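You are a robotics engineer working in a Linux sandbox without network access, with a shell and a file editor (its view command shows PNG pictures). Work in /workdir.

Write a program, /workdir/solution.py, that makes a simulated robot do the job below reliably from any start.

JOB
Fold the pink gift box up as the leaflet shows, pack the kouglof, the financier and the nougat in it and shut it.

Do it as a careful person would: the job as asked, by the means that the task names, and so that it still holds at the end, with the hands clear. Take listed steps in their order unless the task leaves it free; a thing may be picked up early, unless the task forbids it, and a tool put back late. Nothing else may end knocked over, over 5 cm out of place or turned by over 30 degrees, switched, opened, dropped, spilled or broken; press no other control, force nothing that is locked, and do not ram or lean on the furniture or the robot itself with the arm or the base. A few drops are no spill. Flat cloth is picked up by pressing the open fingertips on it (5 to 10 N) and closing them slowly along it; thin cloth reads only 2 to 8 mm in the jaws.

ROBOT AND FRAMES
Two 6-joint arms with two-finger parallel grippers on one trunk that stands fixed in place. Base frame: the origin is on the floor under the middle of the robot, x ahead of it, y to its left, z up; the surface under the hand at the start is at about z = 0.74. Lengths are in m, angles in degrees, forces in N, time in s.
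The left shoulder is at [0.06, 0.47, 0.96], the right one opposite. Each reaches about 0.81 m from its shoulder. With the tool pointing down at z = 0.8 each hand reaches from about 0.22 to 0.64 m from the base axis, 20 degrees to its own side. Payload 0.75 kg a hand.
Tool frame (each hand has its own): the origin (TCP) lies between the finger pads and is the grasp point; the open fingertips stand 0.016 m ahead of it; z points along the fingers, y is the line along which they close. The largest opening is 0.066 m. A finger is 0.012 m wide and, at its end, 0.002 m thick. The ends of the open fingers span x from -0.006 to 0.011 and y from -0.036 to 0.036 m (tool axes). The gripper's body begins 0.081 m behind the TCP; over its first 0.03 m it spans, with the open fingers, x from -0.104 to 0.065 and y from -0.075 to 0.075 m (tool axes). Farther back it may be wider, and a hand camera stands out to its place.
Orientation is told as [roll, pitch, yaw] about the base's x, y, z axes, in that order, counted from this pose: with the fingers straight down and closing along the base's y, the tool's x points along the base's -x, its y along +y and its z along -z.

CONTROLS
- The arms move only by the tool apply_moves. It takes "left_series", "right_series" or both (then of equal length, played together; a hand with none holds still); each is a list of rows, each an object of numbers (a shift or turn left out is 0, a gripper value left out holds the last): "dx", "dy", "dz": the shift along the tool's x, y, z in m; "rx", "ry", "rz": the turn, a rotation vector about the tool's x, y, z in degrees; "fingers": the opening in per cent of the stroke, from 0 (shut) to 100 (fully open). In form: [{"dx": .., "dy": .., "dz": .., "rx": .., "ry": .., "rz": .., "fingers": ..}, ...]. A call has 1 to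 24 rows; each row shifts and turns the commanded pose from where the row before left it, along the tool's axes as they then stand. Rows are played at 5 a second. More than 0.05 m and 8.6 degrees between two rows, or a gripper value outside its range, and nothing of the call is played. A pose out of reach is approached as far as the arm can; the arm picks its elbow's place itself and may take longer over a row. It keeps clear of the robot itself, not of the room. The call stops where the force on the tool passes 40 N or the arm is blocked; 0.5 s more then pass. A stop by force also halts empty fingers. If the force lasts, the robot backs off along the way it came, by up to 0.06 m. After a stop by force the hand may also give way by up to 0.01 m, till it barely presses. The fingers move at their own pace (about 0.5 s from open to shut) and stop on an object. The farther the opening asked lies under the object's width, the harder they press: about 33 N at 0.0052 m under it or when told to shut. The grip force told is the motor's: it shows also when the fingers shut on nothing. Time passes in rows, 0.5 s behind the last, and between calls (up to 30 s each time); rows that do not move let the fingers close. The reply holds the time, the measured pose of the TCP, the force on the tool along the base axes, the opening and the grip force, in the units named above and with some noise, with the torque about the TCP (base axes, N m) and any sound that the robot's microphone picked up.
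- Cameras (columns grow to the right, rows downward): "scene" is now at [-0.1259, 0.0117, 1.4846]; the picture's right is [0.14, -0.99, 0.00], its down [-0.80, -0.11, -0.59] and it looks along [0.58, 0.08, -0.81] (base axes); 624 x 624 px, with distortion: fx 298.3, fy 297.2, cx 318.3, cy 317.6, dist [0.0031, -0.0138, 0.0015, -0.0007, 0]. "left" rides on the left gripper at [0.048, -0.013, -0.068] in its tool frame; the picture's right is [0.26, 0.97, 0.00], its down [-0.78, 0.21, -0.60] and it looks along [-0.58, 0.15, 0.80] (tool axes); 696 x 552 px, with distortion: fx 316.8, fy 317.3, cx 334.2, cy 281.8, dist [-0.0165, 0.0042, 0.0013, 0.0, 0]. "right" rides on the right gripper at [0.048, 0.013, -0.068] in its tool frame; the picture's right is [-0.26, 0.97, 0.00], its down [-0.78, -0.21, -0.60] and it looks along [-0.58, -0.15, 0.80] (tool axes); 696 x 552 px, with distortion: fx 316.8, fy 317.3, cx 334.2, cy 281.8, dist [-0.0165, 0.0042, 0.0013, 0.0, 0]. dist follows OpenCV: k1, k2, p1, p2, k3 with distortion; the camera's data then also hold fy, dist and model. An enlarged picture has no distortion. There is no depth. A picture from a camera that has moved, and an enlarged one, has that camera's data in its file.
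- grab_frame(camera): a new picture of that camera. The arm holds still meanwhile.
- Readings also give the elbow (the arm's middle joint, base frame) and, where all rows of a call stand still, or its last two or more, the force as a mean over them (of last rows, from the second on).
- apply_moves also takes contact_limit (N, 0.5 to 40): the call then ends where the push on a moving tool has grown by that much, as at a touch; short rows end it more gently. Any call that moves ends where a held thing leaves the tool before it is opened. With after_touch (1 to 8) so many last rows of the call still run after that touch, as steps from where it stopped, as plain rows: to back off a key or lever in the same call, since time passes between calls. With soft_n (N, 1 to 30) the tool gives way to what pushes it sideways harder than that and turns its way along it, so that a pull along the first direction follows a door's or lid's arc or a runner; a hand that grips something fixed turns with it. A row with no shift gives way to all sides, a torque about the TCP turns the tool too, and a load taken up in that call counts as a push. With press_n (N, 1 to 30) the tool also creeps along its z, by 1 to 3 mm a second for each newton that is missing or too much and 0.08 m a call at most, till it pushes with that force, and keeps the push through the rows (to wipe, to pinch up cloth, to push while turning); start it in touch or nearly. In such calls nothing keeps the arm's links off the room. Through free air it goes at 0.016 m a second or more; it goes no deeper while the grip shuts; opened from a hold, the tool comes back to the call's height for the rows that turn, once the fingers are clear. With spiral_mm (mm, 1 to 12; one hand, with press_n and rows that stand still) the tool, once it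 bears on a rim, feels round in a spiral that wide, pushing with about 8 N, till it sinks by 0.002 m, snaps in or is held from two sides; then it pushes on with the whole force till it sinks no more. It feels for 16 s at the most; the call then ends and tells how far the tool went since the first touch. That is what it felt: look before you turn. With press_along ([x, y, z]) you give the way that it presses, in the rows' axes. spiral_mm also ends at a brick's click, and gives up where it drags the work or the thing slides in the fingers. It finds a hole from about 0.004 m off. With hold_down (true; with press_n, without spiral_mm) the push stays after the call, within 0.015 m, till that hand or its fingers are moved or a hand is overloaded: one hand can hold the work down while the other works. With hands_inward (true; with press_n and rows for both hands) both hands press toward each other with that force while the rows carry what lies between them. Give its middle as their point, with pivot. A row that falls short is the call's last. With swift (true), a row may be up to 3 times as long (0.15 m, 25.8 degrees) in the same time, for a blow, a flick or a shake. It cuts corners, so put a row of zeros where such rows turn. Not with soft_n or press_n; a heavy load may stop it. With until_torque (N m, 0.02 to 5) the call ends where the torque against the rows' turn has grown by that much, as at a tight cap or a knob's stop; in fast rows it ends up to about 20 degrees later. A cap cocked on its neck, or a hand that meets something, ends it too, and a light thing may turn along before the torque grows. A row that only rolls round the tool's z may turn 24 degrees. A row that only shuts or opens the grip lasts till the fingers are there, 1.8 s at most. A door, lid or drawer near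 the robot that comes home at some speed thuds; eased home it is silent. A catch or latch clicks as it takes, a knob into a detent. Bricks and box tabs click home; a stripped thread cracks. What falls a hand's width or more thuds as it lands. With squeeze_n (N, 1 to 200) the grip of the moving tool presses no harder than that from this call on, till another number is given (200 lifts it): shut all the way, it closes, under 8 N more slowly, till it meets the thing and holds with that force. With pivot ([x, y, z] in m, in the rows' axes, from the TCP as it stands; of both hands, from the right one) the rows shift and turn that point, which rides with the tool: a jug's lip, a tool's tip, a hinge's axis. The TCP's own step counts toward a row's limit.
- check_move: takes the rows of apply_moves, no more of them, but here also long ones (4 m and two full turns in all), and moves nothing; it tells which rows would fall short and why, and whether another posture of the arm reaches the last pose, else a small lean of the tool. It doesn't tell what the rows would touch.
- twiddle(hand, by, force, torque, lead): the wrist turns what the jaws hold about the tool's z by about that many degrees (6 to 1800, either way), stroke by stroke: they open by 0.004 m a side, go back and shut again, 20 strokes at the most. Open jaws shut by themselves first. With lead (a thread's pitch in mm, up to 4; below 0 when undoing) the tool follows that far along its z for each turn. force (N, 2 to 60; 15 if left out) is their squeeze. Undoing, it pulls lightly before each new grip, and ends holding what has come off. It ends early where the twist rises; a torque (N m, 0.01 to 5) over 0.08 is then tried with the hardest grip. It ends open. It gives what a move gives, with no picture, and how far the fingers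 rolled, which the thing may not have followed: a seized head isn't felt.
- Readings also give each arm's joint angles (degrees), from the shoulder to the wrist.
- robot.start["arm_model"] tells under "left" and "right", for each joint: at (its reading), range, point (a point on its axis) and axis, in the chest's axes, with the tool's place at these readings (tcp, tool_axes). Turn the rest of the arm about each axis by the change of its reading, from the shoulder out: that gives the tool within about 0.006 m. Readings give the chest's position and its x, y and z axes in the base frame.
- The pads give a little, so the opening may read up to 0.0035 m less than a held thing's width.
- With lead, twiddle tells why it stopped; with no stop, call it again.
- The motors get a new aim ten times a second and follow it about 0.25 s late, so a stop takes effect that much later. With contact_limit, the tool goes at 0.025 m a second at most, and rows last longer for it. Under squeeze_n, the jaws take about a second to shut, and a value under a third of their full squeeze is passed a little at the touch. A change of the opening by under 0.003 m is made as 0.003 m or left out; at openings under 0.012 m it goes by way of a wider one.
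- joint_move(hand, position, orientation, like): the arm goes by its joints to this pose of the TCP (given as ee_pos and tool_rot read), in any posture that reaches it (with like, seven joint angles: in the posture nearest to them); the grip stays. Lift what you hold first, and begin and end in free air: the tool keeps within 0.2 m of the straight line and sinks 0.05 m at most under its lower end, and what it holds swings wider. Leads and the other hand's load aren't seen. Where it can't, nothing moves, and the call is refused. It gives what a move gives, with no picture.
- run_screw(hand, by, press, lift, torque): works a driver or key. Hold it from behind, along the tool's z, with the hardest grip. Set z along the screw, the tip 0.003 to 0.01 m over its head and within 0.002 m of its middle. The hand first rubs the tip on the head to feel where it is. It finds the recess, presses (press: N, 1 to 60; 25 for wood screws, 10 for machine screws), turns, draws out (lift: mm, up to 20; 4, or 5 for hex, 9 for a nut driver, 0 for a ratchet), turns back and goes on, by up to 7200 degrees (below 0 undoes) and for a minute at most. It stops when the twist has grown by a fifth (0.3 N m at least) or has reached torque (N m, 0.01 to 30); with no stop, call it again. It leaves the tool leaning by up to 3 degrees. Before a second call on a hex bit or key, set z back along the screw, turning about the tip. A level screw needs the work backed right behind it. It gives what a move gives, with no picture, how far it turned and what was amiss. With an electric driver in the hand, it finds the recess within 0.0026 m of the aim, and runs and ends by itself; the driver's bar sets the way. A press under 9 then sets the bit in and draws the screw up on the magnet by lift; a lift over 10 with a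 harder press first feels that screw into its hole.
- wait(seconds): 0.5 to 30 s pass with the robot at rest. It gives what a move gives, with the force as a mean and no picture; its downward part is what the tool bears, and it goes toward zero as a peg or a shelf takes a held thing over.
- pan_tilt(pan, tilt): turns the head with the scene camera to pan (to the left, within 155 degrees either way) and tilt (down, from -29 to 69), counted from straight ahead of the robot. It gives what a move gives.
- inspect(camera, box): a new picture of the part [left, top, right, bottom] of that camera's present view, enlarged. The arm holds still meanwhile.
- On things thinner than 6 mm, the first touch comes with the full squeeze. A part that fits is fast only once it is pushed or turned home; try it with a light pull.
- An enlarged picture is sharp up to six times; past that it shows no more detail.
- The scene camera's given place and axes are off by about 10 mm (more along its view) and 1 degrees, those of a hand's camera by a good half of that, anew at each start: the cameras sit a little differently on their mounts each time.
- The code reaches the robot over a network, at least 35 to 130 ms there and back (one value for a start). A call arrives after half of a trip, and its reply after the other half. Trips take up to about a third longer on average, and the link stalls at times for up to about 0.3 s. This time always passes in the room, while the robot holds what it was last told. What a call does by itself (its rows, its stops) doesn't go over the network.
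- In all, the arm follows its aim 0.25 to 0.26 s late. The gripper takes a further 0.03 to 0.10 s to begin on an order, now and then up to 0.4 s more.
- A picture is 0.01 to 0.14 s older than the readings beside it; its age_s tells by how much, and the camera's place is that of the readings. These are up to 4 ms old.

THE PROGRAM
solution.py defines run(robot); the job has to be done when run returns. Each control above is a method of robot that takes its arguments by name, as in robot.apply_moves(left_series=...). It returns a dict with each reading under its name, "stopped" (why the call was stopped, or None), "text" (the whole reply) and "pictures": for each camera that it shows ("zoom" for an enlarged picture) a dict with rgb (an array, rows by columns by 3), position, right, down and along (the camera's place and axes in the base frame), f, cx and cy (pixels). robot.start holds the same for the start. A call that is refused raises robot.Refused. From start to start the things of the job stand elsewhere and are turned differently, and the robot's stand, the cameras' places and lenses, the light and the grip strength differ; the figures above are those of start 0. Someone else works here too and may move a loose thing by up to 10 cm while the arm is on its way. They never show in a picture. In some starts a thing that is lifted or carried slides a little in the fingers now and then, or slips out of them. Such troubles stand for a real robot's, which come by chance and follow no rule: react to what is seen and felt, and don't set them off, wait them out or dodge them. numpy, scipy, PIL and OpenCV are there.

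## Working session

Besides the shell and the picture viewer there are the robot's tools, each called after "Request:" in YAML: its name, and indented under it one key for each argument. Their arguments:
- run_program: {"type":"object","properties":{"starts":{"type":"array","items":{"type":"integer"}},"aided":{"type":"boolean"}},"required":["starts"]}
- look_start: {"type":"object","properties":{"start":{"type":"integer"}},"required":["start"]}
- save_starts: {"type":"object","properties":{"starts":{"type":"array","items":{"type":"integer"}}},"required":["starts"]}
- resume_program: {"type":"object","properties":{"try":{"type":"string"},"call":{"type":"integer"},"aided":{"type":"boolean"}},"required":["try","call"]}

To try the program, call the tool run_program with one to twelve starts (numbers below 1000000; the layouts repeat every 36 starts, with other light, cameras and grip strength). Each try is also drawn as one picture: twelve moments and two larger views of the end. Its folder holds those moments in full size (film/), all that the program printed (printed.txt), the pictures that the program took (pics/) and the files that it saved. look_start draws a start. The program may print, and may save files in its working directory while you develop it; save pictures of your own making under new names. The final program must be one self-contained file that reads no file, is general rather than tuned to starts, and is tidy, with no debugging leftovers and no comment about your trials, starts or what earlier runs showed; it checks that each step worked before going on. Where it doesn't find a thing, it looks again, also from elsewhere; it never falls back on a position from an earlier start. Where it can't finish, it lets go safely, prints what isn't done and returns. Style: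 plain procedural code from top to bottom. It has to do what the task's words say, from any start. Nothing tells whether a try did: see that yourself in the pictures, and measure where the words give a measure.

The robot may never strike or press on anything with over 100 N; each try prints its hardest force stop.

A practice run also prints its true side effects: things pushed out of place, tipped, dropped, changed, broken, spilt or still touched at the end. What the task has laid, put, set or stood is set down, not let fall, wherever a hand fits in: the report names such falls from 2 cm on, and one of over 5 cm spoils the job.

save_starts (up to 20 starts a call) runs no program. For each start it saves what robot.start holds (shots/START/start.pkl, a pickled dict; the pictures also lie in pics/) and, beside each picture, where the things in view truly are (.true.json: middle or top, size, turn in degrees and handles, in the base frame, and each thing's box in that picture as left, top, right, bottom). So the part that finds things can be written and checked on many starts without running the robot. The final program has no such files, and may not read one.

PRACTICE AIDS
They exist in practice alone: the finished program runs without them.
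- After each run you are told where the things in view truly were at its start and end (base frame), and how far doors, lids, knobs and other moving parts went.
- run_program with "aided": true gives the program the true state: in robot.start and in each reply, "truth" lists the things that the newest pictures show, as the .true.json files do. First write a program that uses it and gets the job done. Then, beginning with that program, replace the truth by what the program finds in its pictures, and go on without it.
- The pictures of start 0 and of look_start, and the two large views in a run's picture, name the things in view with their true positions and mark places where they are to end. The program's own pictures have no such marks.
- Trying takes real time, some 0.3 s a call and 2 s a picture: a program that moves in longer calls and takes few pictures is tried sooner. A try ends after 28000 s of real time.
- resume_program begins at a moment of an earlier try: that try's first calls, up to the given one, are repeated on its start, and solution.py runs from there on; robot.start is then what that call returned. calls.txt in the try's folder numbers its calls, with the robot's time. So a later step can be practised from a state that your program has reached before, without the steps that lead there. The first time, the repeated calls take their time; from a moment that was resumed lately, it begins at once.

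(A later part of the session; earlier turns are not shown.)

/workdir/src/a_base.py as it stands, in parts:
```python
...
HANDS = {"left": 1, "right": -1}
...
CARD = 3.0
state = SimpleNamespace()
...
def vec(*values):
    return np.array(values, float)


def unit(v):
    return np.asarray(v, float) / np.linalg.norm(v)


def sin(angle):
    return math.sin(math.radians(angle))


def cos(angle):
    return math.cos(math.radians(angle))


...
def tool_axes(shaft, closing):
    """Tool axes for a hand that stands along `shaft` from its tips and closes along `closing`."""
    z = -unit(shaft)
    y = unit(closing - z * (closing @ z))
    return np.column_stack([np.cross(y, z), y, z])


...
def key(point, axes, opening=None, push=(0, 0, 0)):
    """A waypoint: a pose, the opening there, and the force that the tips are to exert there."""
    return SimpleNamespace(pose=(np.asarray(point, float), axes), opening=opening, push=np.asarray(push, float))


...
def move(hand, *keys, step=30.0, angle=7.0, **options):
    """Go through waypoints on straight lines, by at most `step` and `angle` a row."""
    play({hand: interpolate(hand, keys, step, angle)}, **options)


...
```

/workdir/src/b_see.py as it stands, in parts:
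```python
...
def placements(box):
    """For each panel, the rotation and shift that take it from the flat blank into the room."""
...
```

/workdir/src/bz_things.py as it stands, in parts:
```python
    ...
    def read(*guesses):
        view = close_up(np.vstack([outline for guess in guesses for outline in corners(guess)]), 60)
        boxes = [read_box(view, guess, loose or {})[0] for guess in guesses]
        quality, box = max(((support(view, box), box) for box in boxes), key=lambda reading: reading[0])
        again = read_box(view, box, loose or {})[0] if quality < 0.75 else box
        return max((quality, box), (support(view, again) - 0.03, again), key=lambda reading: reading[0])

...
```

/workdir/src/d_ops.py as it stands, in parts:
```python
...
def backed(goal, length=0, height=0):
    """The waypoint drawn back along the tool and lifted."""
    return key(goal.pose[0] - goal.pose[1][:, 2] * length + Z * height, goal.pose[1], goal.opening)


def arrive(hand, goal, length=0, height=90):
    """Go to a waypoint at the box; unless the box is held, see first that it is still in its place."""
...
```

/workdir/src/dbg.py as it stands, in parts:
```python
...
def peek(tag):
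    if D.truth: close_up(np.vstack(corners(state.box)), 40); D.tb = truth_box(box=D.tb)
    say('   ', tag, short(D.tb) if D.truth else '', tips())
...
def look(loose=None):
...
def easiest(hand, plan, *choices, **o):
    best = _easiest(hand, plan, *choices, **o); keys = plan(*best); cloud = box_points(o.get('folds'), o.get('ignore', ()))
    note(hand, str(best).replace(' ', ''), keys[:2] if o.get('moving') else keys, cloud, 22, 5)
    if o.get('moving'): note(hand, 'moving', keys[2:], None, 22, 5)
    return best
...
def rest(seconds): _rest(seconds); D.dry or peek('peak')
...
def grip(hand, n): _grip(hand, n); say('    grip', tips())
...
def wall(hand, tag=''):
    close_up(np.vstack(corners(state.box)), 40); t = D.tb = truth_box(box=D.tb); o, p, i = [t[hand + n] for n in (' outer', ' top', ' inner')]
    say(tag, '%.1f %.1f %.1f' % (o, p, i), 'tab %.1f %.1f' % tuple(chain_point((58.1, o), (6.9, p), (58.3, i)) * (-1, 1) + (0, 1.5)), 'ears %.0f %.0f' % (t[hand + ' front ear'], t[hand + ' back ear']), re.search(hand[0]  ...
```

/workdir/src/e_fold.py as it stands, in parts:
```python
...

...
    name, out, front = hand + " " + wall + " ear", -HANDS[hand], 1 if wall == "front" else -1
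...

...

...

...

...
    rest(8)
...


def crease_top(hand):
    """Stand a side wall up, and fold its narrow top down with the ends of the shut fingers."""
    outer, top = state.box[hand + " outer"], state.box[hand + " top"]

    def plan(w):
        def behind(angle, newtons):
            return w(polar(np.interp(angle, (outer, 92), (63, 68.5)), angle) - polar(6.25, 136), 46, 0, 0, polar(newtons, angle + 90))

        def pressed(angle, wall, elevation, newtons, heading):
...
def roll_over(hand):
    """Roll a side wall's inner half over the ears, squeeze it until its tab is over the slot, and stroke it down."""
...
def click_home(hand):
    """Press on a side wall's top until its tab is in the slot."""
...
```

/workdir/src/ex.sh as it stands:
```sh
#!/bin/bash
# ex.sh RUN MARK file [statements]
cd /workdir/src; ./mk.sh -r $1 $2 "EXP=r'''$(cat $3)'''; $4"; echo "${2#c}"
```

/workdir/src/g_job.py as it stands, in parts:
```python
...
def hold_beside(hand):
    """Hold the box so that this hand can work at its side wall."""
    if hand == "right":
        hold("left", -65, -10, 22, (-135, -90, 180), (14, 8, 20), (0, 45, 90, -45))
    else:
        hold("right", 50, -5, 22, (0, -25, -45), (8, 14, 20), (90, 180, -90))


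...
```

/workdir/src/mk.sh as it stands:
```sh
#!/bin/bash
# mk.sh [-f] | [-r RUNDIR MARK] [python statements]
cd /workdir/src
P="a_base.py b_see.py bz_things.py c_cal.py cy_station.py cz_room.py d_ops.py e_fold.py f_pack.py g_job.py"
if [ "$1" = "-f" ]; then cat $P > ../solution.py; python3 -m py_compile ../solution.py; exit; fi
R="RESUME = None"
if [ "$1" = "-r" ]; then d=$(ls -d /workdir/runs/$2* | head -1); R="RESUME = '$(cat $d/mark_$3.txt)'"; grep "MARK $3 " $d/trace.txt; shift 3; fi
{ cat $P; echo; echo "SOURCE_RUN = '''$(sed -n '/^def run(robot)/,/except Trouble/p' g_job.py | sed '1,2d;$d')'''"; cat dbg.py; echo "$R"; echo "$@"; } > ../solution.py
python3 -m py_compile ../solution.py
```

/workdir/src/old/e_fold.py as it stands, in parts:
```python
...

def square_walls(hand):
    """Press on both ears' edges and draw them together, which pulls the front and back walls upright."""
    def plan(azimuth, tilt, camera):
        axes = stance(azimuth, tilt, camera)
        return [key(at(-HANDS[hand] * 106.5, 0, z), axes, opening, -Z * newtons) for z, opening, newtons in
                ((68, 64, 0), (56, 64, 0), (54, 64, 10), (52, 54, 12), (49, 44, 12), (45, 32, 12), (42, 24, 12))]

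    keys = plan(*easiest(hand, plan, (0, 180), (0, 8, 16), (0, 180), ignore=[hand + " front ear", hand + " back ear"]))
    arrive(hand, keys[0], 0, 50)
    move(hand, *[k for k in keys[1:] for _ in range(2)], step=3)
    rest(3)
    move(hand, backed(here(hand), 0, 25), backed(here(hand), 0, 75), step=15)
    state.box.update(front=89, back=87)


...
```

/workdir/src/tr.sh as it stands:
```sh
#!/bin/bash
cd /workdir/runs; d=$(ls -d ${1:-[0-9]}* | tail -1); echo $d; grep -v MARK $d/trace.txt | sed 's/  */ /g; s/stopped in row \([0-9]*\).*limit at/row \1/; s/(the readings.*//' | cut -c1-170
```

Request:
resume_program:
  try: "071_start8"
  call: 396
  aided: true

```text
start 8: the program ran to its end; ended at 766 s after 54 calls; force stops 1, the hardest at 40 N; side effects: wj parcel is still touched; picture: runs/078_start8/film.png
truly, at the start (base frame, m): pink gift box middle [0.377, 0.146, 0.741], turned -91.0 degrees; kouglof middle [0.586, -0.151, 0.755], turned 110.0 degrees; pink gift box inside top [0.381, 0.146, 0.743], turned -91.0 degrees; financier middle [0.51, -0.178, 0.753], turned 110.0 degrees; nougat middle [0.435, -0.205, 0.754], turned 110.0 degrees; pink gift box front wall middle [0.297, 0.148, 0.741], turned to 0.0 degrees (shut 90.0, open 0.0); pink gift box right front ear middle [0.295, 0.021, 0.741], turned to -0.0 degrees (shut 90.0, open 0.0); pink gift box back wall middle [0.458, 0.145, 0.741], turned to -0.0 degrees (shut 90.0, open 0.0); pink gift box left front ear middle [0.3, 0.275, 0.741], turned to -0.0 degrees (shut 90.0, open 0.0); pink gift box right outer wall middle [0.374, 0.009, 0.741], turned to -0.0 degrees (shut 90.0, open 0.0); pink gift box right inner wall middle [0.373, -0.055, 0.741], turned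 to 0.0 degrees (shut 90.0, open 0.0); pink gift box left outer wall middle [0.38, 0.284, 0.741], turned to -0.0 degrees (shut 90.0, open 0.0); pink gift box right wall top middle [0.374, -0.023, 0.741], turned to -0.0 degrees (shut 90.0, open 0.0); pink gift box right back ear middle [0.454, 0.018, 0.741], turned to 0.0 degrees (shut 90.0, open 0.0); pink gift box left wall top middle [0.38, 0.316, 0.741], turned to -0.0 degrees (shut 90.0, open 0.0); pink gift box left back ear middle [0.458, 0.272, 0.741], turned to 0.0 degrees (shut 90.0, open 0.0)
truly, at the end (base frame, m): pink gift box middle [0.321, 0.109, 0.741], turned -81.0 degrees; pink gift box inside top [0.325, 0.11, 0.743], turned -81.0 degrees; financier middle [0.51, -0.178, 0.753], turned 110.0 degrees; nougat middle [0.435, -0.205, 0.754], turned 110.0 degrees; pink gift box right inner wall middle [0.341, -0.009, 0.804], turned to 67.5 degrees (shut 90.0, open 0.0); pink gift box left outer wall middle [0.299, 0.245, 0.742], turned to 0.0 degrees (shut 90.0, open 0.0); pink gift box left front ear middle [0.247, 0.226, 0.769], turned to -0.8 degrees (shut 90.0, open 0.0); pink gift box right wall top middle [0.345, -0.034, 0.79], turned to 38.5 degrees (shut 90.0, open 0.0); pink gift box front wall middle [0.268, 0.1, 0.77], turned to 84.2 degrees (shut 90.0, open 0.0); pink gift box right front ear middle [0.307, 0.0, 0.771], turned to 87.7 degrees (shut 90.0, open 0.0); pink gift box left back ear middle [0.365, 0.244, 0.767], turned to -20.9 degrees (shut 90.0, open 0.0); pink gift box right back ear middle [0.374, 0.01, 0.773], turned to 85.1 degrees (shut 90.0, open 0.0); pink gift box right outer wall middle [0.342, -0.016, 0.764], turned to 50.2 degrees (shut 90.0, open 0.0); pink gift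 box left wall top middle [0.293, 0.277, 0.742], turned to -0.0 degrees (shut 90.0, open 0.0); pink gift box back wall middle [0.378, 0.119, 0.77], turned to 77.6 degrees (shut 90.0, open 0.0); pink gift box right lid wing middle [0.434, 0.008, 0.838], turned to -0.2 degrees (shut 90.0, open 0.0)
truly, parts that move: pink gift box front wall turns from 90 (shut) to 0 (open) degrees: 0 at the start, 0 to 143.3 on the way, 84.2 at the end; pink gift box right front ear turns from 90 (shut) to 0 (open) degrees: -0 at the start, -14.6 to 145.8 on the way, 87.7 at the end; pink gift box back wall turns from 90 (shut) to 0 (open) degrees: -0 at the start, -0 to 150.3 on the way, 77.6 at the end; pink gift box left front ear turns from 90 (shut) to 0 (open) degrees: -0 at the start, -14.6 to -0 on the way, -0.8 at the end; pink gift box right outer wall turns from 90 (shut) to 0 (open) degrees: -0 at the start, -0.1 to 91.3 on the way, 50.2 at the end; pink gift box right inner wall turns from 90 (shut) to 0 (open) degrees: 0 at the start, 0 to 115.8 on the way, 67.5 at the end; pink gift box left outer wall turns from 90 (shut) to 0 (open) degrees: -0 at the start, -0.1 to 0.6 on the way, 0 at the end; pink gift box right wall top turns from 90 (shut) to 0 (open) degrees: -0 at the start, -0.4 to 73.3 on the way, 38.5 at the end
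    first  
    pressed l[-69 -11 4 e -4 -1 0 F -3 -2 25 g0]
crease_top right
L 89.7 1.4 40.1 tab 38.2 110.4 ears 89 89 r[111 -9 66 e -0 -3 -1 F 3 -3 1 g0]
L 85.3 73.3 30.8 tab 59.2 52.4 ears 89 88 r[106 -7 63 e 2 0 -2 F 2 -2 22 g0]
L 88.0 72.5 28.2 tab 62.1 53.0 ears 89 95 r[104 -7 62 e -0 0 0 F 3 -4 26 g0]
    peak (321 109 -80) front 85 back 74 lid -26 flap 19 lbe -21 li 20 rfe 89 rbe 96 ro 89 rt 72 ri 28 l[-69 -11 4 e -4 -1 0 F -3 -2 26 g0] r[103 -6 62 e -1 0 0 F 2 -3 27 g0]
L 51.6 41.3 36.2 tab 1.0 99.2 ears 88 86 r[118 -2 97 e -0 4 -6 F -3 3 -1 g0]
    look (321 109 -80) rbe 86 ro 52 rt 41 ri 36 | q 0.97 
roll_over right
L 90.8 54.4 98.9 tab 31.9 11.1 ears 95 94 r[94 3 21 e -1 7 8 F 8 -6 7 g29]
L 89.7 53.4 115.7 tab 16.5 6.6 ears 89 89 r[101 3 20 e -3 7 7 F -3 4 10 g16]
L 89.4 53.1 111.7 tab 20.7 7.7 ears 89 89 r[100 2 20 e -5 6 7 F -4 4 6 g20]
L 89.6 55.6 113.8 tab 16.4 6.3 ears 89 89 r[100 -1 9 e -4 3 0 F -7 4 8 g19]
L 51.9 41.3 67.5 tab 19.6 73.4 ears 88 86 r[104 -3 77 e -1 1 -5 F 0 -0 -2 g26]
    rolled (321 109 -81) ri 68 l[-69 -11 4 e -4 -1 0 F -3 -4 26 g0] r[104 -3 77 e -1 1 -5 F 0 -0 -2 g26]
click_home right
L 52.6 38.0 79.5 tab 22.2 64.6 ears 88 90 r[101 -7 63 e -2 -0 3 F -4 4 24 g0]
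L 50.2 38.5 67.5 tab 16.0 76.6 ears 88 85 r[109 -8 97 e 0 -1 -5 F -5 4 -1 g0]
    look (321 109 -81) back 78 rt 38 | q 0.90  rt 88!38 ri 92!68
 50.2 38.5 67.5 tab 16.0 76.6 ears 88 85 r[108 -8 97 e 0 -1 -5 F -5 4 -1 g0]
    peak (321 109 -81)  l[-69 -11 4 e -4 -1 1 F -3 -2 25 g0] r[110 -8 99 e 2 -1 -3 F -2 1 -1 g0]
```

```bash
cd /workdir/src; python3 - <<'E'
s=open('e_fold.py').read()
a=s.index('def square_walls'); b=s.index('def crease_top')
s=s[:a]+'''def square_wall(hand, wall):
    """Pinch an ear and use it as a lever to stand its sagging wall upright."""
    name, out, front = hand + " " + wall + " ear", -HANDS[hand], 1 if wall == "front" else -1
    start = state.box[wall]

    def spot(angle):
        axes, shift = placements({**state.box, wall: angle})[name]
        return shift + axes @ vec(out * 134, -front * 78, CARD / 2), axes

    def plan(slant, sign):
        def pinched(angle, opening, newtons=0):
            point, axes = spot(angle)
            return key(point, tool_axes(axes @ vec(out * sin(slant), -front * cos(slant), 0), sign * axes[:, 2]), opening,
                       newtons * unit(spot(angle + 1)[0] - point))

        return [backed(pinched(start, 30), 55), pinched(start, 30), pinched(93, 0, 9), pinched(88, 0), pinched(88, 24)]

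    keys = plan(*easiest(hand, plan, (20, 10, 30, 0, 45), (1, -1), ignore=[name]))
    arrive(hand, keys[0], 0, 20)
    move(hand, keys[1], step=15)
    grip(hand, 15)
    move(hand, keys[2], keys[2], step=3, angle=4)
    rest(8)
    move(hand, *keys[3:], keys[4], backed(keys[4], 70), step=15, squeeze_n=200)
    state.box[wall] = 87
    look({wall: (70, 95)})


'''+s[b:]
open('e_fold.py','w').write(s)
E
sed -i 's/square_walls/square_wall/' dbg.py
cat > /tmp/x1.py <<'E'
hand='right'
hold_beside(hand); square_wall(hand,'back')
crease_top(hand); roll_over(hand); peek('rolled'); click_home(hand); wall(hand); rest(20)
E
./ex.sh 071_start8 c396 /tmp/x1.py "QUIET=3000; D.trace={'crease_top','roll_over','click_home'}"
```

```text
396
```

Request:
resume_program:
  try: "071_start8"
  call: 396
  aided: true

```text
start 8: the program ran to its end; ended at 800 s after 66 calls; force stops 0; side effects: wj parcel is still touched; picture: runs/079_start8/film.png
truly, at the start (base frame, m): pink gift box middle [0.377, 0.146, 0.741], turned -91.0 degrees; kouglof middle [0.586, -0.151, 0.755], turned 110.0 degrees; pink gift box inside top [0.381, 0.146, 0.743], turned -91.0 degrees; financier middle [0.51, -0.178, 0.753], turned 110.0 degrees; nougat middle [0.435, -0.205, 0.754], turned 110.0 degrees; pink gift box front wall middle [0.297, 0.148, 0.741], turned to 0.0 degrees (shut 90.0, open 0.0); pink gift box right front ear middle [0.295, 0.021, 0.741], turned to -0.0 degrees (shut 90.0, open 0.0); pink gift box back wall middle [0.458, 0.145, 0.741], turned to -0.0 degrees (shut 90.0, open 0.0); pink gift box left front ear middle [0.3, 0.275, 0.741], turned to -0.0 degrees (shut 90.0, open 0.0); pink gift box right outer wall middle [0.374, 0.009, 0.741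], turned to -0.0 degrees (shut 90.0, open 0.0); pink gift box right inner wall middle [0.373, -0.055, 0.741], turned to 0.0 degrees (shut 90.0, open 0.0); pink gift box left outer wall middle [0.38, 0.284, 0.741], turned to -0.0 degrees (shut 90.0, open 0.0); pink gift box right wall top middle [0.374, -0.023, 0.741], turned to -0.0 degrees (shut 90.0, open 0.0); pink gift box right back ear middle [0.454, 0.018, 0.741], turned to 0.0 degrees (shut 90.0, open 0.0); pink gift box left wall top middle [0.38, 0.316, 0.741], turned to -0.0 degrees (shut 90.0, open 0.0); pink gift box left back ear middle [0.458, 0.272, 0.741], turned to 0.0 degrees (shut 90.0, open 0.0)
truly, at the end (base frame, m): pink gift box middle [0.321, 0.109, 0.741], turned -81.0 degrees; pink gift box inside top [0.324, 0.109, 0.743], turned -81.0 degrees; financier middle [0.51, -0.178, 0.753], turned 110.0 degrees; nougat middle [0.435, -0.205, 0.754], turned 110.0 degrees; pink gift box right wall top middle [0.337, 0.005, 0.8], turned to 86.5 degrees (shut 90.0, open 0.0); pink gift box left front ear middle [0.249, 0.226, 0.769], turned to -0.8 degrees (shut 90.0, open 0.0); pink gift box left outer wall middle [0.299, 0.244, 0.742], turned to 0.0 degrees (shut 90.0, open 0.0); pink gift box front wall middle [0.269, 0.1, 0.77], turned to 88.4 degrees (shut 90.0, open 0.0); pink gift box right lid wing middle [0.414, 0.004, 0.844], turned to -0.2 degrees (shut 90.0, open 0.0); pink gift box right inner wall middle [0.336, 0.008, 0.772], turned to 92.8 degrees (shut 90.0, open 0.0); pink gift box right outer wall middle [0.337, 0.001, 0.771], turned to 89.5 degrees (shut 90.0, open 0.0); pink gift box left back ear middle [0.361, 0.242, 0.769], turned to -20.9 degrees (shut 90.0, open 0.0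); pink gift box right front ear middle [0.307, 0.0, 0.77], turned to 89.4 degrees (shut 90.0, open 0.0); pink gift box left wall top middle [0.294, 0.276, 0.742], turned to -0.0 degrees (shut 90.0, open 0.0); pink gift box back wall middle [0.372, 0.117, 0.771], turned to 88.3 degrees (shut 90.0, open 0.0); pink gift box left inner wall middle [0.29, 0.306, 0.751], turned to 19.9 degrees (shut 90.0, open 0.0)
truly, parts that move: pink gift box front wall turns from 90 (shut) to 0 (open) degrees: 0 at the start, 0 to 88.4 on the way, 88.4 at the end; pink gift box right front ear turns from 90 (shut) to 0 (open) degrees: -0 at the start, -0 to 90 on the way, 89.4 at the end; pink gift box back wall turns from 90 (shut) to 0 (open) degrees: -0 at the start, -0 to 88.3 on the way, 88.3 at the end; pink gift box left front ear turns from 90 (shut) to 0 (open) degrees: -0 at the start, -0.8 to -0 on the way, -0.8 at the end; pink gift box right outer wall turns from 90 (shut) to 0 (open) degrees: -0 at the start, -0 to 90.4 on the way, 89.5 at the end; pink gift box right inner wall turns from 90 (shut) to 0 (open) degrees: 0 at the start, 0 to 109.1 on the way, 92.8 at the end; pink gift box left outer wall turns from 90 (shut) to 0 (open) degrees: -0 at the start, -0 to -0 on the way, 0 at the end; pink gift box right wall top turns from 90 (shut) to 0 (open) degrees: -0 at the start, -0 to 95.3 on the way, 86.5 at the end
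    pressed l[-71 -13 4 e -6 -3 0 F -2 -3 25 g0]
square_wall right back
    grip l[-70 -13 4 e -5 -3 0 F -2 -1 25 g0] r[106 33 37 e -2 2 2 F 1 -2 2 g2]
    peak (320 109 -81) front 85 back 74 lid -26 flap 19 lbe -21 li 20 rfe 86 rbe 88 ro 34 ri 40 l[-70 -13 4 e -5 -3 0 F -2 -3 25 g0] r[106 21 29 e -1 -1 2 F -4 7 4 g2]
    look (320 109 -81)  | q 0.90 
crease_top right
L 90.4 2.5 40.0 tab 40.4 109.2 ears 90 90 r[109 -7 66 e -2 -1 -0 F 5 -4 1 g0]
L 85.3 85.6 33.7 tab 55.1 36.2 ears 89 89 r[106 -7 61 e 2 -0 -3 F 2 -2 20 g0]
L 87.9 94.8 33.2 tab 52.0 25.1 ears 89 89 r[103 -7 60 e -1 -0 -2 F 4 -3 24 g0]
    peak (320 109 -81) rfe 89 ro 88 rt 95 ri 33 l[-70 -13 4 e -5 -3 0 F -2 -2 24 g0] r[103 -7 60 e -1 -0 -2 F 3 -1 26 g0]
L 49.8 55.7 34.9 tab 9.3 89.7 ears 86 86 r[117 -6 97 e -2 1 -6 F -3 3 -1 g0]
    look (320 109 -81) rfe 86 ro 50 rt 56 | q 0.89  rt 62!56
roll_over right
L 89.9 93.1 63.7 tab 29.8 5.7 ears 90 90 r[96 -2 19 e 0 4 5 F 6 -4 3 g27]
L 89.9 71.0 109.1 tab 6.4 3.6 ears 90 90 r[105 -2 19 e 0 5 5 F -2 1 9 g8]
L 89.9 71.1 109.1 tab 6.3 3.5 ears 90 90 r[105 -2 19 e 0 5 5 F -1 0 8 g8]
    heard: click
L 89.6 82.1 98.3 tab 6.4 2.3 ears 89 89 r[105 -7 6 e 1 -0 -4 F -7 4 5 g9]
L 89.5 81.9 97.4 tab 7.5 2.3 ears 89 89 r[109 -6 79 e 4 1 -4 F 0 -0 -2 g26]
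    rolled (320 109 -81) front 88 back 87 rfe 89 ro 90 rt 82 ri 97 l[-70 -13 4 e -5 -2 0 F -2 -2 24 g0] r[109 -6 79 e 4 1 -4 F 0 -0 -2 g26]
click_home right
L 89.5 86.5 92.8 tab 7.6 1.8 ears 89 89 r[103 -6 61 e 1 1 0 F -2 2 22 g0]
L 89.5 86.5 92.8 tab 7.6 1.8 ears 89 89 r[109 -7 99 e 1 -0 -3 F -4 3 0 g0]
    look (320 109 -81) rt 86 ri 93 | q 0.97 
 89.5 86.5 92.8 tab 7.6 1.8 ears 89 89 r[109 -7 99 e 1 -0 -3 F -4 3 0 g0]
    peak (321 109 -81)  l[-71 -13 4 e -5 -2 0 F -1 -1 24 g0] r[110 -7 101 e 2 0 -1 F -1 1 -1 g0]
```

```bash
cd /workdir/src; sed -i 's/pinched(93, 0, 9)/pinched(95, 0, 13)/' e_fold.py; cat dry.py smap.py; for s in 8 10 3 5 16 13; do echo "== $s"; grep -v MARK ../runs/071_start$s/trace.txt | sed 's/  */ /g' | grep -A5 "fold_ear" | grep -E "fold_ear|plan|peak|STOP" | sed 's/ l\[[^]]*\]//' | cut -c1-130; done; sed -n '/^def fold_ear/,/^def side_frame/p' ../runs/071_start8/solution.py
```

```text
# kinematic dry run of ../solution.py over layouts.  usage: dry.py "starts"
import sys,os,json,glob
os.chdir('/tmp'); exec(open('/workdir/solution.py').read())
def layout(s):
    T={}
    for f in glob.glob('/workdir/shots/%d/pics/*.true.json'%s):
        for t in json.load(open(f))['things']: T[t['name']]=t
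    return T
SLATE={0:(435,670),1:(485,470),2:(435,450),3:(485,620),4:(435,520),5:(535,520),6:(435,490),7:(385,520),8:(535,550),9:(435,620),10:(385,520),11:(485,620),12:(435,520),13:(535,670),14:(435,570),15:(435,620),16:(485,670),17:(385,520),18:(435,670),19:(435,670)}
def fplay(paths,**o):
    for h,rows in paths.items():
        for r in rows:
            if not reachable(h,r.pose): raise Trouble('%s unreachable %s in %s q %s'%(h,np.round(r.pose[0]),D.stack,np.round(inverse(h,r.pose))))
        a=state.arms[h]; a.aim,a.push,a.opening=r.pose,r.push,r.opening
        if D.stack and _inspect.stack(0)[2].function=='move':
            m=np.min([margins(h,k,None,22) for k in rows[::2]],axis=0); bad=' '.join('%s %.0f'%(n,v) for n,v in zip(MN,m) if v<1 and n!='table')
            if bad: say('    move',h[0],_inspect.stack(0)[3].function,bad)
_play=fplay; nop=lambda *a,**k:None
actual=lambda h:state.arms[h].aim; force=lambda h:-state.arms[h].push; settle=insist=look=_rest=nop; D.dry=True
gap=lambda h:{'pack':50}.get(D.stack[-1] if D.stack else '',3)
def lean(h,n,drop=0): move(h,key(state.arms[h].aim[0]-Z*drop,state.arms[h].aim[1],None,Z*(2-n)))
def level(h,w,r): arrive(h,w((r,8),86,OPEN,1)); return 87,0
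_sc=scoop
def scoop(*a):
    global gap
    g=gap; gap=lambda h:60
    try:_sc(*a)
    finally: gap=g
_ch=click_home
def click_home(h): _ch(h); state.clicks+=1
def begin(r): state.arms={h:SimpleNamespace(offset=np.zeros(6),aim=park_key(h).pose,opening=OPEN,push=np.zeros(3)) for h in HANDS}; state.holds={}; state.carrying=False; state.reading={}; state.clicks=0; state.station=None
def calibrate(h):
    if h=='left': b=T['pink gift box']; state.box=flat_box(b['centre'][0]*1000,b['centre'][1]*1000,b['yaw'])
    survey_poses(h,8)
def survey_table():
    f=T['financier']; c=vec(*f['centre'][:2],0)*1000+Z*745; sx,sy=SLATE[S]
    state.dish=np.r_[filled(c,118,270,f['yaw']),filled(c+20*Z,64,216,f['yaw'])]; state.leaflet=sx+190
    state.fixtures=np.r_[filled(vec(sx,sy-52,745),310,84,0),[(state.leaflet+.2*z,y,TABLE+z) for y in range(sy-680,sy-200,15) for z in range(0,281,20)]]; state.obstacles=np.r_[state.fixtures,state.dish]
def find_cake(n):
    return state.cakes.setdefault(n,SimpleNamespace(foot=vec(*T[n]['centre'][:2],0)*1000+Z*DISH_TOP,yaw=T[n]['yaw']))
def hover_over(n):
    a,b=plan_cake(n); c=box_points(); note('right','take tilt %.0f'%np.degrees(np.arccos(-a.pose[1][2,2])),[a],c,12,5); note('right','give',[b],c,12,3); travel('right',backed(a,0,50)); return a,b
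print=lambda *a:say('PRINT',*a)
for S in eval(sys.argv[1]):
    T=layout(S)
    if 'slate platter' in T: SLATE[S]=tuple(int(round(x*1000)) for x in T['slate platter']['centre'][:2])
    D.lines=[]; D.stack=[]; t0=time.time(); run(None); out=[]; op=''
    for l in D.lines:
        l=' '.join(l.split()[1:]); w=l.split()[0]
        if w in('slide','carry'): out.append(w[0]+l[l.index('['):].replace('.','').replace(' ',',')); op=w
        elif w in('plan','move') or w=='PRINT' and 'END' not in l:
            x='%s:%s'%(op,l.replace('plan ','') if os.environ.get('V') or w!='plan' else l.split()[1]+('T' if 'travel' in l else '')+l.split('|')[1])
            if x not in out: out.append(x)
        elif w not in('pressed','grip','==','PRINT'): op=l.replace('left','l').replace('right','r').replace(' ','.')
    _print(S,*out,'(%.0fs)'%(time.time()-t0),sep=' ; ',flush=True)
# strain map of an op over box poses. usage: smap.py "op call;..." xs ys yaws ["folds dict"]
import sys,os
os.chdir('/tmp'); exec(open('/workdir/solution.py').read()); print=_print
class Done(Exception): pass
def easiest(hand,plan,*choices,ignore=(),folds=None):
    cloud=box_points(folds,ignore); o=list(itertools.product(*choices))
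    s=[strain(hand,plan(*x),cloud)+8*i/len(o) for i,x in enumerate(o)]; i=int(np.argmin(s))
    m=np.min([margins(hand,k,cloud,22) for k in plan(*o[i])],axis=0); j=int(np.argmin(m))
    raise Done('%s%s%.0f%s'%('!'*bool(s[i]>1000),MN[j],m[j],str(o[i]).replace(' ','') if os.environ.get('V') else ''))
D.dry=True; state.carrying=False
state.arms={h:SimpleNamespace(offset=np.zeros(6),aim=park_key(h).pose) for h in HANDS}; state.obstacles=np.array([[2000,0,0.]])
TRAY=dict(front=89,back=89,lid=-25,flap=14,**{s+p:a for s in HANDS for p,a in((' outer',90),(' top',88),(' inner',92),(' front ear',89),(' back ear',89))})
xs,ys,ws=[eval(a) for a in sys.argv[2:5]]; F=eval(sys.argv[5]) if len(sys.argv)>5 else TRAY
for op in sys.argv[1].split(';'):
  print(op,ws)
  for x in xs:
    for y in ys:
        r=[]
        for w in ws:
            state.box={**flat_box(x,y,w),**F}
            try: exec(op)
            except Done as e: r.append(str(e))
        print('  ',x,y,*['%-7s'%s for s in r])
== 8
 319 fold_ear right front
 324 STOP stopped in row 21 (right hand): the force on the tool passed its limit at 40 N (the readings are from after the stop); t
 348 fold_ear right front
 356 peak (361 143 -91) front 79 back 76 rfe 146 r[77 -32 24 e -4 -6 0 F 3 -1 1 g0]
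 359 fold_ear right back
 364 peak (361 143 -91) back 74 rbe 145 r[83 37 30 e 2 6 1 F 1 -1 2 g0]
 376 peak (361 143 -91) ro 70 rt 11 ri 68 r[88 -5 94 e -2 1 6 F 3 -0 3 g46]
 472 fold_ear left front
 478 peak (326 109 -96) lfe 156 r[33 -1 2 e 3 -1 -1 F 5 -2 24 g0]
 481 fold_ear left back
 489 peak (326 109 -96) lbe 143 r[34 -0 2 e 3 -1 -1 F 2 -2 26 g0]
 501 peak (327 109 -96) lo 64 lt 12 li 80 r[34 -1 2 e 3 -1 -1 F 2 -1 26 g0]
== 10
 292 fold_ear right front
 300 peak (370 141 -93) front 78 rfe 154 r[75 -34 27 e -7 -9 5 F 4 -1 1 g0]
 303 fold_ear right back
 311 peak (370 141 -93) back 75 rbe 137 r[85 35 27 e 3 5 -1 F 2 -2 1 g0]
 324 peak (370 141 -93) ro 68 rt 12 ri 75 r[85 -7 93 e -5 -1 4 F 2 -2 3 g46]
 489 fold_ear left front
 497 peak (333 109 -96) lfe 156 r[32 -1 4 e 2 -1 -0 F 1 1 25 g0]
 500 fold_ear left back
 507 peak (333 109 -96) lbe 151 r[32 -1 4 e 2 -1 -0 F -1 0 25 g0]
 519 peak (333 109 -96) lo 69 lt 11 li 77 r[32 -1 4 e 2 -1 -0 F -0 1 25 g0]
== 3
 356 fold_ear right front
 364 peak (383 234 -86) front 104 back 77 rfe 13 r[83 -24 26 e 2 0 4 F 27 -8 9 g0]
 394 fold_ear right front
 402 peak (367 214 -91) front 79 rfe 159 r[69 -35 28 e -12 -11 6 F 4 -1 0 g0]
 405 fold_ear right back
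 413 peak (368 214 -91) back 74 rbe 140 r[85 40 41 e 3 10 13 F 4 -4 1 g0]
 425 peak (368 214 -91) ro 70 rt 11 ri 66 r[89 -7 94 e -1 -0 5 F 5 0 4 g45]
== 5
 343 fold_ear right front
 350 peak (397 169 -79) front 94 rfe 47 r[109 1 20 e 28 27 -5 F 30 -6 11 g0]
 378 fold_ear right front
 384 peak (373 149 -89) front 80 back 77 rfe 146 r[78 -33 20 e -3 -7 -4 F 3 -1 -0 g0]
 387 fold_ear right back
 395 peak (373 148 -89) back 74 rbe 141 r[77 34 42 e -5 4 13 F 3 -2 2 g0]
 407 peak (373 148 -89) ro 72 rt 11 ri 63 r[87 -8 94 e -3 -1 6 F 3 0 3 g45]
== 16
 333 fold_ear right front
 340 peak (368 239 -93) front 80 rfe 152 r[78 -35 21 e -3 -10 -1 F 4 -1 1 g0]
 343 fold_ear right back
 351 peak (368 239 -93) back 73 rbe 143 r[81 36 33 e -1 7 6 F 3 -3 1 g0]
 362 peak (368 239 -93) rbe 89 ro 90 rt 4 ri 25 r[87 -2 91 e -3 -1 3 F 5 -2 1 g47]
== 13
 299 fold_ear right front
 306 STOP stopped in row 22 (right hand): the force on the tool passed its limit at 40 N (the readings are from after the stop); t
 333 fold_ear right front
 339 STOP stopped in row 21 (right hand): the force on the tool passed its limit at 40 N (the readings are from after the stop); t
 364 fold_ear right front
 371 STOP stopped in row 21 (right hand): the force on the tool passed its limit at 40 N (the readings are from after the stop); t
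def fold_ear(hand, wall):
    """Poke an ear round into the box with the shut fingertips."""
    name, out, front = hand + " " + wall + " ear", -HANDS[hand], 1 if wall == "front" else -1
    start = state.box[name]

    def behind(angle, how, clear=0, newtons=0):
        axes, shift = placements({**state.box, name: angle})[name]
        azimuth, swerve, tilt, camera = how
        azimuth = front * (swerve * angle / 140 - azimuth)
        return key(shift + axes @ vec(out * 141, -front * 72, -4 - clear),
                   stance(azimuth if out > 0 else 180 - azimuth, tilt, camera), 0, axes[:, 2] * newtons)

    how = easiest(hand, lambda *how: [behind(start, how, 17)] + [behind(angle, how) for angle in (50, 100, 140)],
                  (10, -5, 25), (25, 0, 50), (30, 38, 46, 20), range(0, 360, 45), ignore=[name])
    arrive(hand, behind(start, how, 17), 60, 0)
    move(hand, *[behind(a, how, 0, np.interp(a, (0, 140), (1, 3))) for a in steps(start, 140, 8)], step=6)
    rest(9)
    move(hand, *[behind(a, how) for a in steps(140, 85, 12)], behind(80, how, 8))
    move(hand, backed(here(hand), 60))
    state.box[name] = 85
    look({wall: (55, 100), name: (-30, 115)})


def side_frame(hand, plan, spins=(0,)):
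```

```bash
cd /workdir/src; cat bz_things.py c_cal.py
```

```text
# ---------------------------------------------------------------- the other things on the table

CAKES = {"financier": vec(56, 28, 18), "kouglof": vec(46, 46, 23), "nougat": vec(32, 32, 21)}
DISH_TOP = TABLE + 4


def top_view(view, image, centre, reach, cell):
    """A level square about `centre` as an image shows it; its columns grow with x, its rows with y."""
    grid = cell * np.arange(-(reach // cell), reach // cell + 1)
    points = centre + np.dstack([*np.meshgrid(grid, grid), np.zeros((len(grid),) * 2)])
    return sample(image, project(view, points)), points


def rectangle(centre, length, width, yaw):
    return centre + np.array([(1, 1, 0), (1, -1, 0), (-1, -1, 0), (-1, 1, 0)]) * (length / 2, width / 2, 0) @ turn(Z, yaw).T


def slopes(image, blur):
    smooth = cv2.GaussianBlur(image.astype(np.float32), (0, 0), blur)
    return np.dstack(np.gradient(smooth))


def cake_pattern(name, yaw, cell):
    """The edges of a cake's top."""
    half = int(44 / cell)
    if name == "kouglof":
        radius = cell * np.hypot(*np.mgrid[-half:half + 1, -half:half + 1])
        shape = np.interp(radius, (5, 8, 15, 21), (-1.5, 1, 1, 0))
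    else:
        shape = silhouette([rectangle(0, *(CAKES[name][:2] - 1), yaw)[:, :2] / cell + half], (2 * half + 1,) * 2)
    edges = slopes(shape, 1)
    return edges / np.linalg.norm(edges, axis=2).sum()


def match_cake(view, name, near, reach):
    """The cake in a picture, within `reach` of a place: how well it matches (up to 1), its foot and its yaw."""
    height, cell = CAKES[name][2], 1 if reach < 60 else 2
    rgb, points = top_view(view, view.rgb, near + Z * height, reach + 44, cell)
    red, green, blue = np.moveaxis(np.log(rgb + 25), -1, 0)
    edges = slopes(4 * (green - red) if name == "financier" else np.minimum(green, blue), 1.2 / cell) / cell
    edges /= np.maximum(np.linalg.norm(edges, axis=2, keepdims=True), 0.025)
    found, half = [], int(44 / cell)
    for yaw in range(0, {"financier": 180, "kouglof": 1, "nougat": 90}[name], 3 * cell):
        _, best, _, (i, j) = cv2.minMaxLoc(cv2.matchTemplate(edges, cake_pattern(name, yaw, cell), cv2.TM_CCORR))
        found.append(SimpleNamespace(quality=best, foot=points[j + half, i + half] - Z * height, yaw=yaw))
    return max(found, key=lambda cake: cake.quality)


def largest_patch(mask, points):
    """The table points of a mask's largest connected part, thin lines left out."""
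    count, labels, stats, _ = cv2.connectedComponentsWithStats(cv2.morphologyEx(np.uint8(mask), cv2.MORPH_OPEN, np.ones((5, 5))))
    return points[labels == 1 + np.argmax(stats[1:, cv2.CC_STAT_AREA])] if count > 1 else np.zeros((0, 3))


def filled(centre, length, width, yaw, spacing=12):
    """Points that cover a level rectangle."""
    sides = [np.linspace(-size / 2, size / 2, 2 + int(size / spacing)) for size in (length, width)]
    return centre + np.array(list(itertools.product(*sides, [0]))) @ turn(Z, yaw).T


def bounding_rectangle(points, height):
    centre, size, yaw = cv2.minAreaRect(points[:, :2].astype(np.float32))
    return vec(*centre, TABLE + height), *size, yaw


def survey_table():
    """Find the dish, the slate and the leaflet, which the box and the hands have to keep clear of."""
    for _ in range(3):
        view = state.overview = photograph("scene")
        layers, points = top_view(view, np.dstack([view.rgb, view.colours[..., 0]]), vec(450, 100, TABLE), 560, 3)
        red, green, blue = np.moveaxis(np.log(layers[..., :3] + 8), -1, 0)
        x, y = points[..., 0], points[..., 1]
        table = (x > 215) & (x < 740)
        tint = blue - green + 0.5 * (red - green)
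        dish = largest_patch(table & (y < 150) & (tint < np.median(tint[table]) - 0.22) & (red > np.median(red[table]) - 0.3), points)
        if len(dish) * 9 > 12000:
            break
    else:
        raise Trouble("the cake dish is not in sight")
    centre, length, width, yaw = bounding_rectangle(dish, 5)
    state.dish = np.r_[filled(centre, length + 4, width + 4, yaw), filled(centre + 20 * Z, length - 50, width - 50, yaw)]
    state.fixtures = np.zeros((0, 3))
    slate = largest_patch((x > 290) & (x < 660) & (y > 300) & (red < np.median(red[table]) - 0.3), points)
    if len(slate):
        slate = slate[slate[:, 1] < slate[:, 1].min() + 50]
        state.fixtures = filled(vec(slate[:, 0].mean() - 10, slate[:, 1].min() + 40, TABLE + 5), 310, 84, 0)
    blank = silhouette([(c[:, :2] - points[0, 0, :2]) / 3 for c in corners(state.box)], x.shape)
    drawings = (layers[..., 3] > 0.9) & (x > 500) & (y > -200) & (y < slate[:, 1].min(initial=600) - 30)
    drawings &= ~cv2.dilate(blank, np.ones((7, 7))).astype(bool)
    drawings = points[cv2.erode(np.uint8(drawings), np.ones((9, 9))) > 0]
    state.leaflet = drawings[:, 0].min() - 28 if len(drawings) else 700
    across = drawings[drawings[:, 0] < state.leaflet + 140, 1] if len(drawings) else vec(0, 300)
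    sheet = [(state.leaflet + 0.2 * z, y, TABLE + z) for y in np.arange(across.min() - 40, across.max() + 50, 15)
             for z in range(0, 281, 20)]
    state.fixtures = np.r_[state.fixtures, sheet]
    state.obstacles = np.r_[state.fixtures, state.dish]


def support(view, box):
    """How much of the outline that should be in sight a picture bears out, up to 1."""
    _, strength, hidden = edge_profiles(view, *expected_edges(view, box)[1:], 2)
    return np.sum(strength.max(1, initial=0) > 0.35) / (8 + np.sum(1 - hidden.max(1, initial=0)))


def look(loose=None):
    """Bring the box's model up to date; `loose` gives the range of each hinge that may have turned far."""
    def read(*guesses):
        view = close_up(np.vstack([outline for guess in guesses for outline in corners(guess)]), 60)
        boxes = [read_box(view, guess, loose or {})[0] for guess in guesses]
        quality, box = max(((support(view, box), box) for box in boxes), key=lambda reading: reading[0])
        again = read_box(view, box, loose or {})[0] if quality < 0.75 else box
        return max((quality, box), (support(view, again) - 0.03, again), key=lambda reading: reading[0])

    quality, box = read(state.box)
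    if quality < 0.65:
        overview = photograph("scene")
        moved = [search(overview, guess, 130, range(-40, 41, 4))[0] for guess in (state.box, box)]
        quality, box = max((quality + 0.05, box), read(*moved), key=lambda reading: reading[0])
    if quality < 0.25:
        raise Trouble("the box is not in sight")
    state.box, state.support = box, quality


# ---------------------------------------------------------------- calibration

MOUNT_SPREAD = {"scene": vec(1, 1, 1, 8, 8, 12), "left": vec(0.6, 0.6, 0.6, 4, 4, 6), "right": vec(0.6, 0.6, 0.6, 4, 4, 6)}
OFFSET_SPREAD = vec(1.5, 1.5, 1.5, 3, 3, 3)


def park_key(hand):
    return key((270, 430 * HANDS[hand], 985), TOOL_DOWN, OPEN)


def find_blank():
    """Look for the flat blank on the whole table."""
    for _ in range(3):
        state.overview = photograph("scene")
        box, quality = search(state.overview, flat_box(360, 160, -90), 260, range(-180, 180, 4))
        if quality > 0.3:
            return box
    raise Trouble("the flat box is not in sight")


def survey_poses(hand, count):
    """Poses, as unlike as may be, from which a hand's camera looks down on the blank."""
    far = max(540, max(c[:, 0].max() for c in corners(state.box)) - 20)
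    found = []
    for (u, v), height, azimuth, tilt, spin in itertools.product(
            ((-130, 50), (0, 110), (130, 50), (-150, -30), (150, -30)), (95, 165), range(0, 360, 45), (12, 30, 46), range(0, 360, 45)):
        axes = tool_axes(direction(azimuth, tilt), direction(spin, 90))
        look = axes @ unit((-0.3, 0, 0.95))
        if look[2] > -0.78:
            continue
        pose = at(u, v, 0) + look * height / look[2], axes
        wrist = pose[0] - axes @ WRIST_TO_TIPS
        q = inverse(hand, pose)
        if (reachable(hand, pose, 14) and abs(q[3]) < 95 and q[4] > 25 and pose[0][0] > 235
                and max(wrist[0], pose[0][0] + 60) + 50 < far and np.linalg.norm(wrist - shoulder(hand)) > 260):
            found.append(q)
    if len(found) < 3 * count:
        raise Trouble("the %s hand cannot look at the blank" % hand)
    found = np.array(found)
    scaled = found / (25, 35, 60, 35, 35, 90)
    picked = [np.argmin(np.abs(scaled - np.median(scaled, axis=0)).sum(1))]
    while len(picked) < count:
        picked.append(np.argmax(np.linalg.norm(scaled[:, None] - scaled[picked], axis=2).min(1)))
    return [forward(hand, q) for q in sorted(found[picked], key=lambda q: q[5] + q[3] / 2)]


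def adjust(shots):
    """Fit the joints' offsets, the cameras' mounts and the blank's place to all edges seen so far."""
    cameras, boxes = list(state.mounts), list({id(box): box for _, box, _ in shots}.values())
    spread = np.r_[np.concatenate([MOUNT_SPREAD[c] for c in cameras]), OFFSET_SPREAD, OFFSET_SPREAD,
                   np.tile((30, 30, 4), len(boxes))]
    starts = [vec(box["x"], box["y"], box["yaw"]) for box in boxes]

    def apply(x):
        state.mounts = dict(zip(cameras, x[:18].reshape(3, 6)))
        for hand, offset in zip(HANDS, x[18:30].reshape(2, 6)):
            state.arms[hand].offset = offset
        for box, start, change in zip(boxes, starts, x[30:].reshape(-1, 3)):
            box["x"], box["y"], box["yaw"] = start + change
        for view, _, _ in shots:
            view.pose = camera_pose(view)

    def errors(x):
        apply(x)
        return np.concatenate([edge_errors(*shot) for shot in shots])

    rough = least_squares(lambda x: np.r_[errors(x * spread) / 3, x], np.zeros(len(spread)), loss="soft_l1",
                          max_nfev=25).x
    apply(least_squares(lambda x: np.r_[errors(x * spread) / 1.5, x / 2], rough, loss="cauchy", max_nfev=25).x * spread)


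def survey_shot(view, box):
    """Match one picture with the flat blank, though its camera's place is known only roughly."""
    told = view.pose
    seen, _ = search(view, box, 70, range(-12, 13, 2))
    back = turn(Z, box["yaw"] - seen["yaw"])
    view.pose = back @ (told[0] - (seen["x"], seen["y"], 0)) + (box["x"], box["y"], 0), back @ told[1]
    edges = fit_camera(view, box, (24, 14, 8, 4, 3))
    view.pose = told
    return edges and (view, box, edges)


def calibrate(hand):
    """Learn where the hand really is from how its camera sees the flat blank."""
    for _ in range(3):
        box = state.box = find_blank()
        shots = [survey_shot(close_up(np.vstack(corners(box))), box)]
        for pose in survey_poses(hand, 8):
            play({hand: swing(hand, key(*pose, OPEN)) + [key(*pose, OPEN)]})
            shots.append(survey_shot(photograph(hand), box))
        play({hand: swing(hand, park_key(hand))})
        shots = [shot for shot in shots if shot]
        if len(shots) > 4 and spread_of(place(find_blank()) - place(box)) < 17:
            break
    else:
        raise Trouble("the %s hand's camera does not make out the flat box" % hand)
    state.shots += shots
    commanded = {name: inverse(name, arm.aim) - arm.offset for name, arm in state.arms.items()}
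    adjust(state.shots)
    state.box, state.overview.pose = dict(box), camera_pose(state.overview)
    for name, arm in state.arms.items():
        arm.joints = commanded[name] + arm.offset
        arm.aim = forward(name, arm.joints)


def begin(robot):
    state.robot, state.reading, state.shots = robot, robot.start, []
    state.carrying, state.holds, state.clicks, state.station = False, {}, 0, None
    state.arms = {hand: new_arm(hand) for hand in HANDS}
    state.mounts = {camera: np.zeros(6) for camera in MOUNT_SPREAD}
    play({hand: swing(hand, park_key(hand)) for hand in HANDS})
    call("pan_tilt", pan=10, tilt=53)
```

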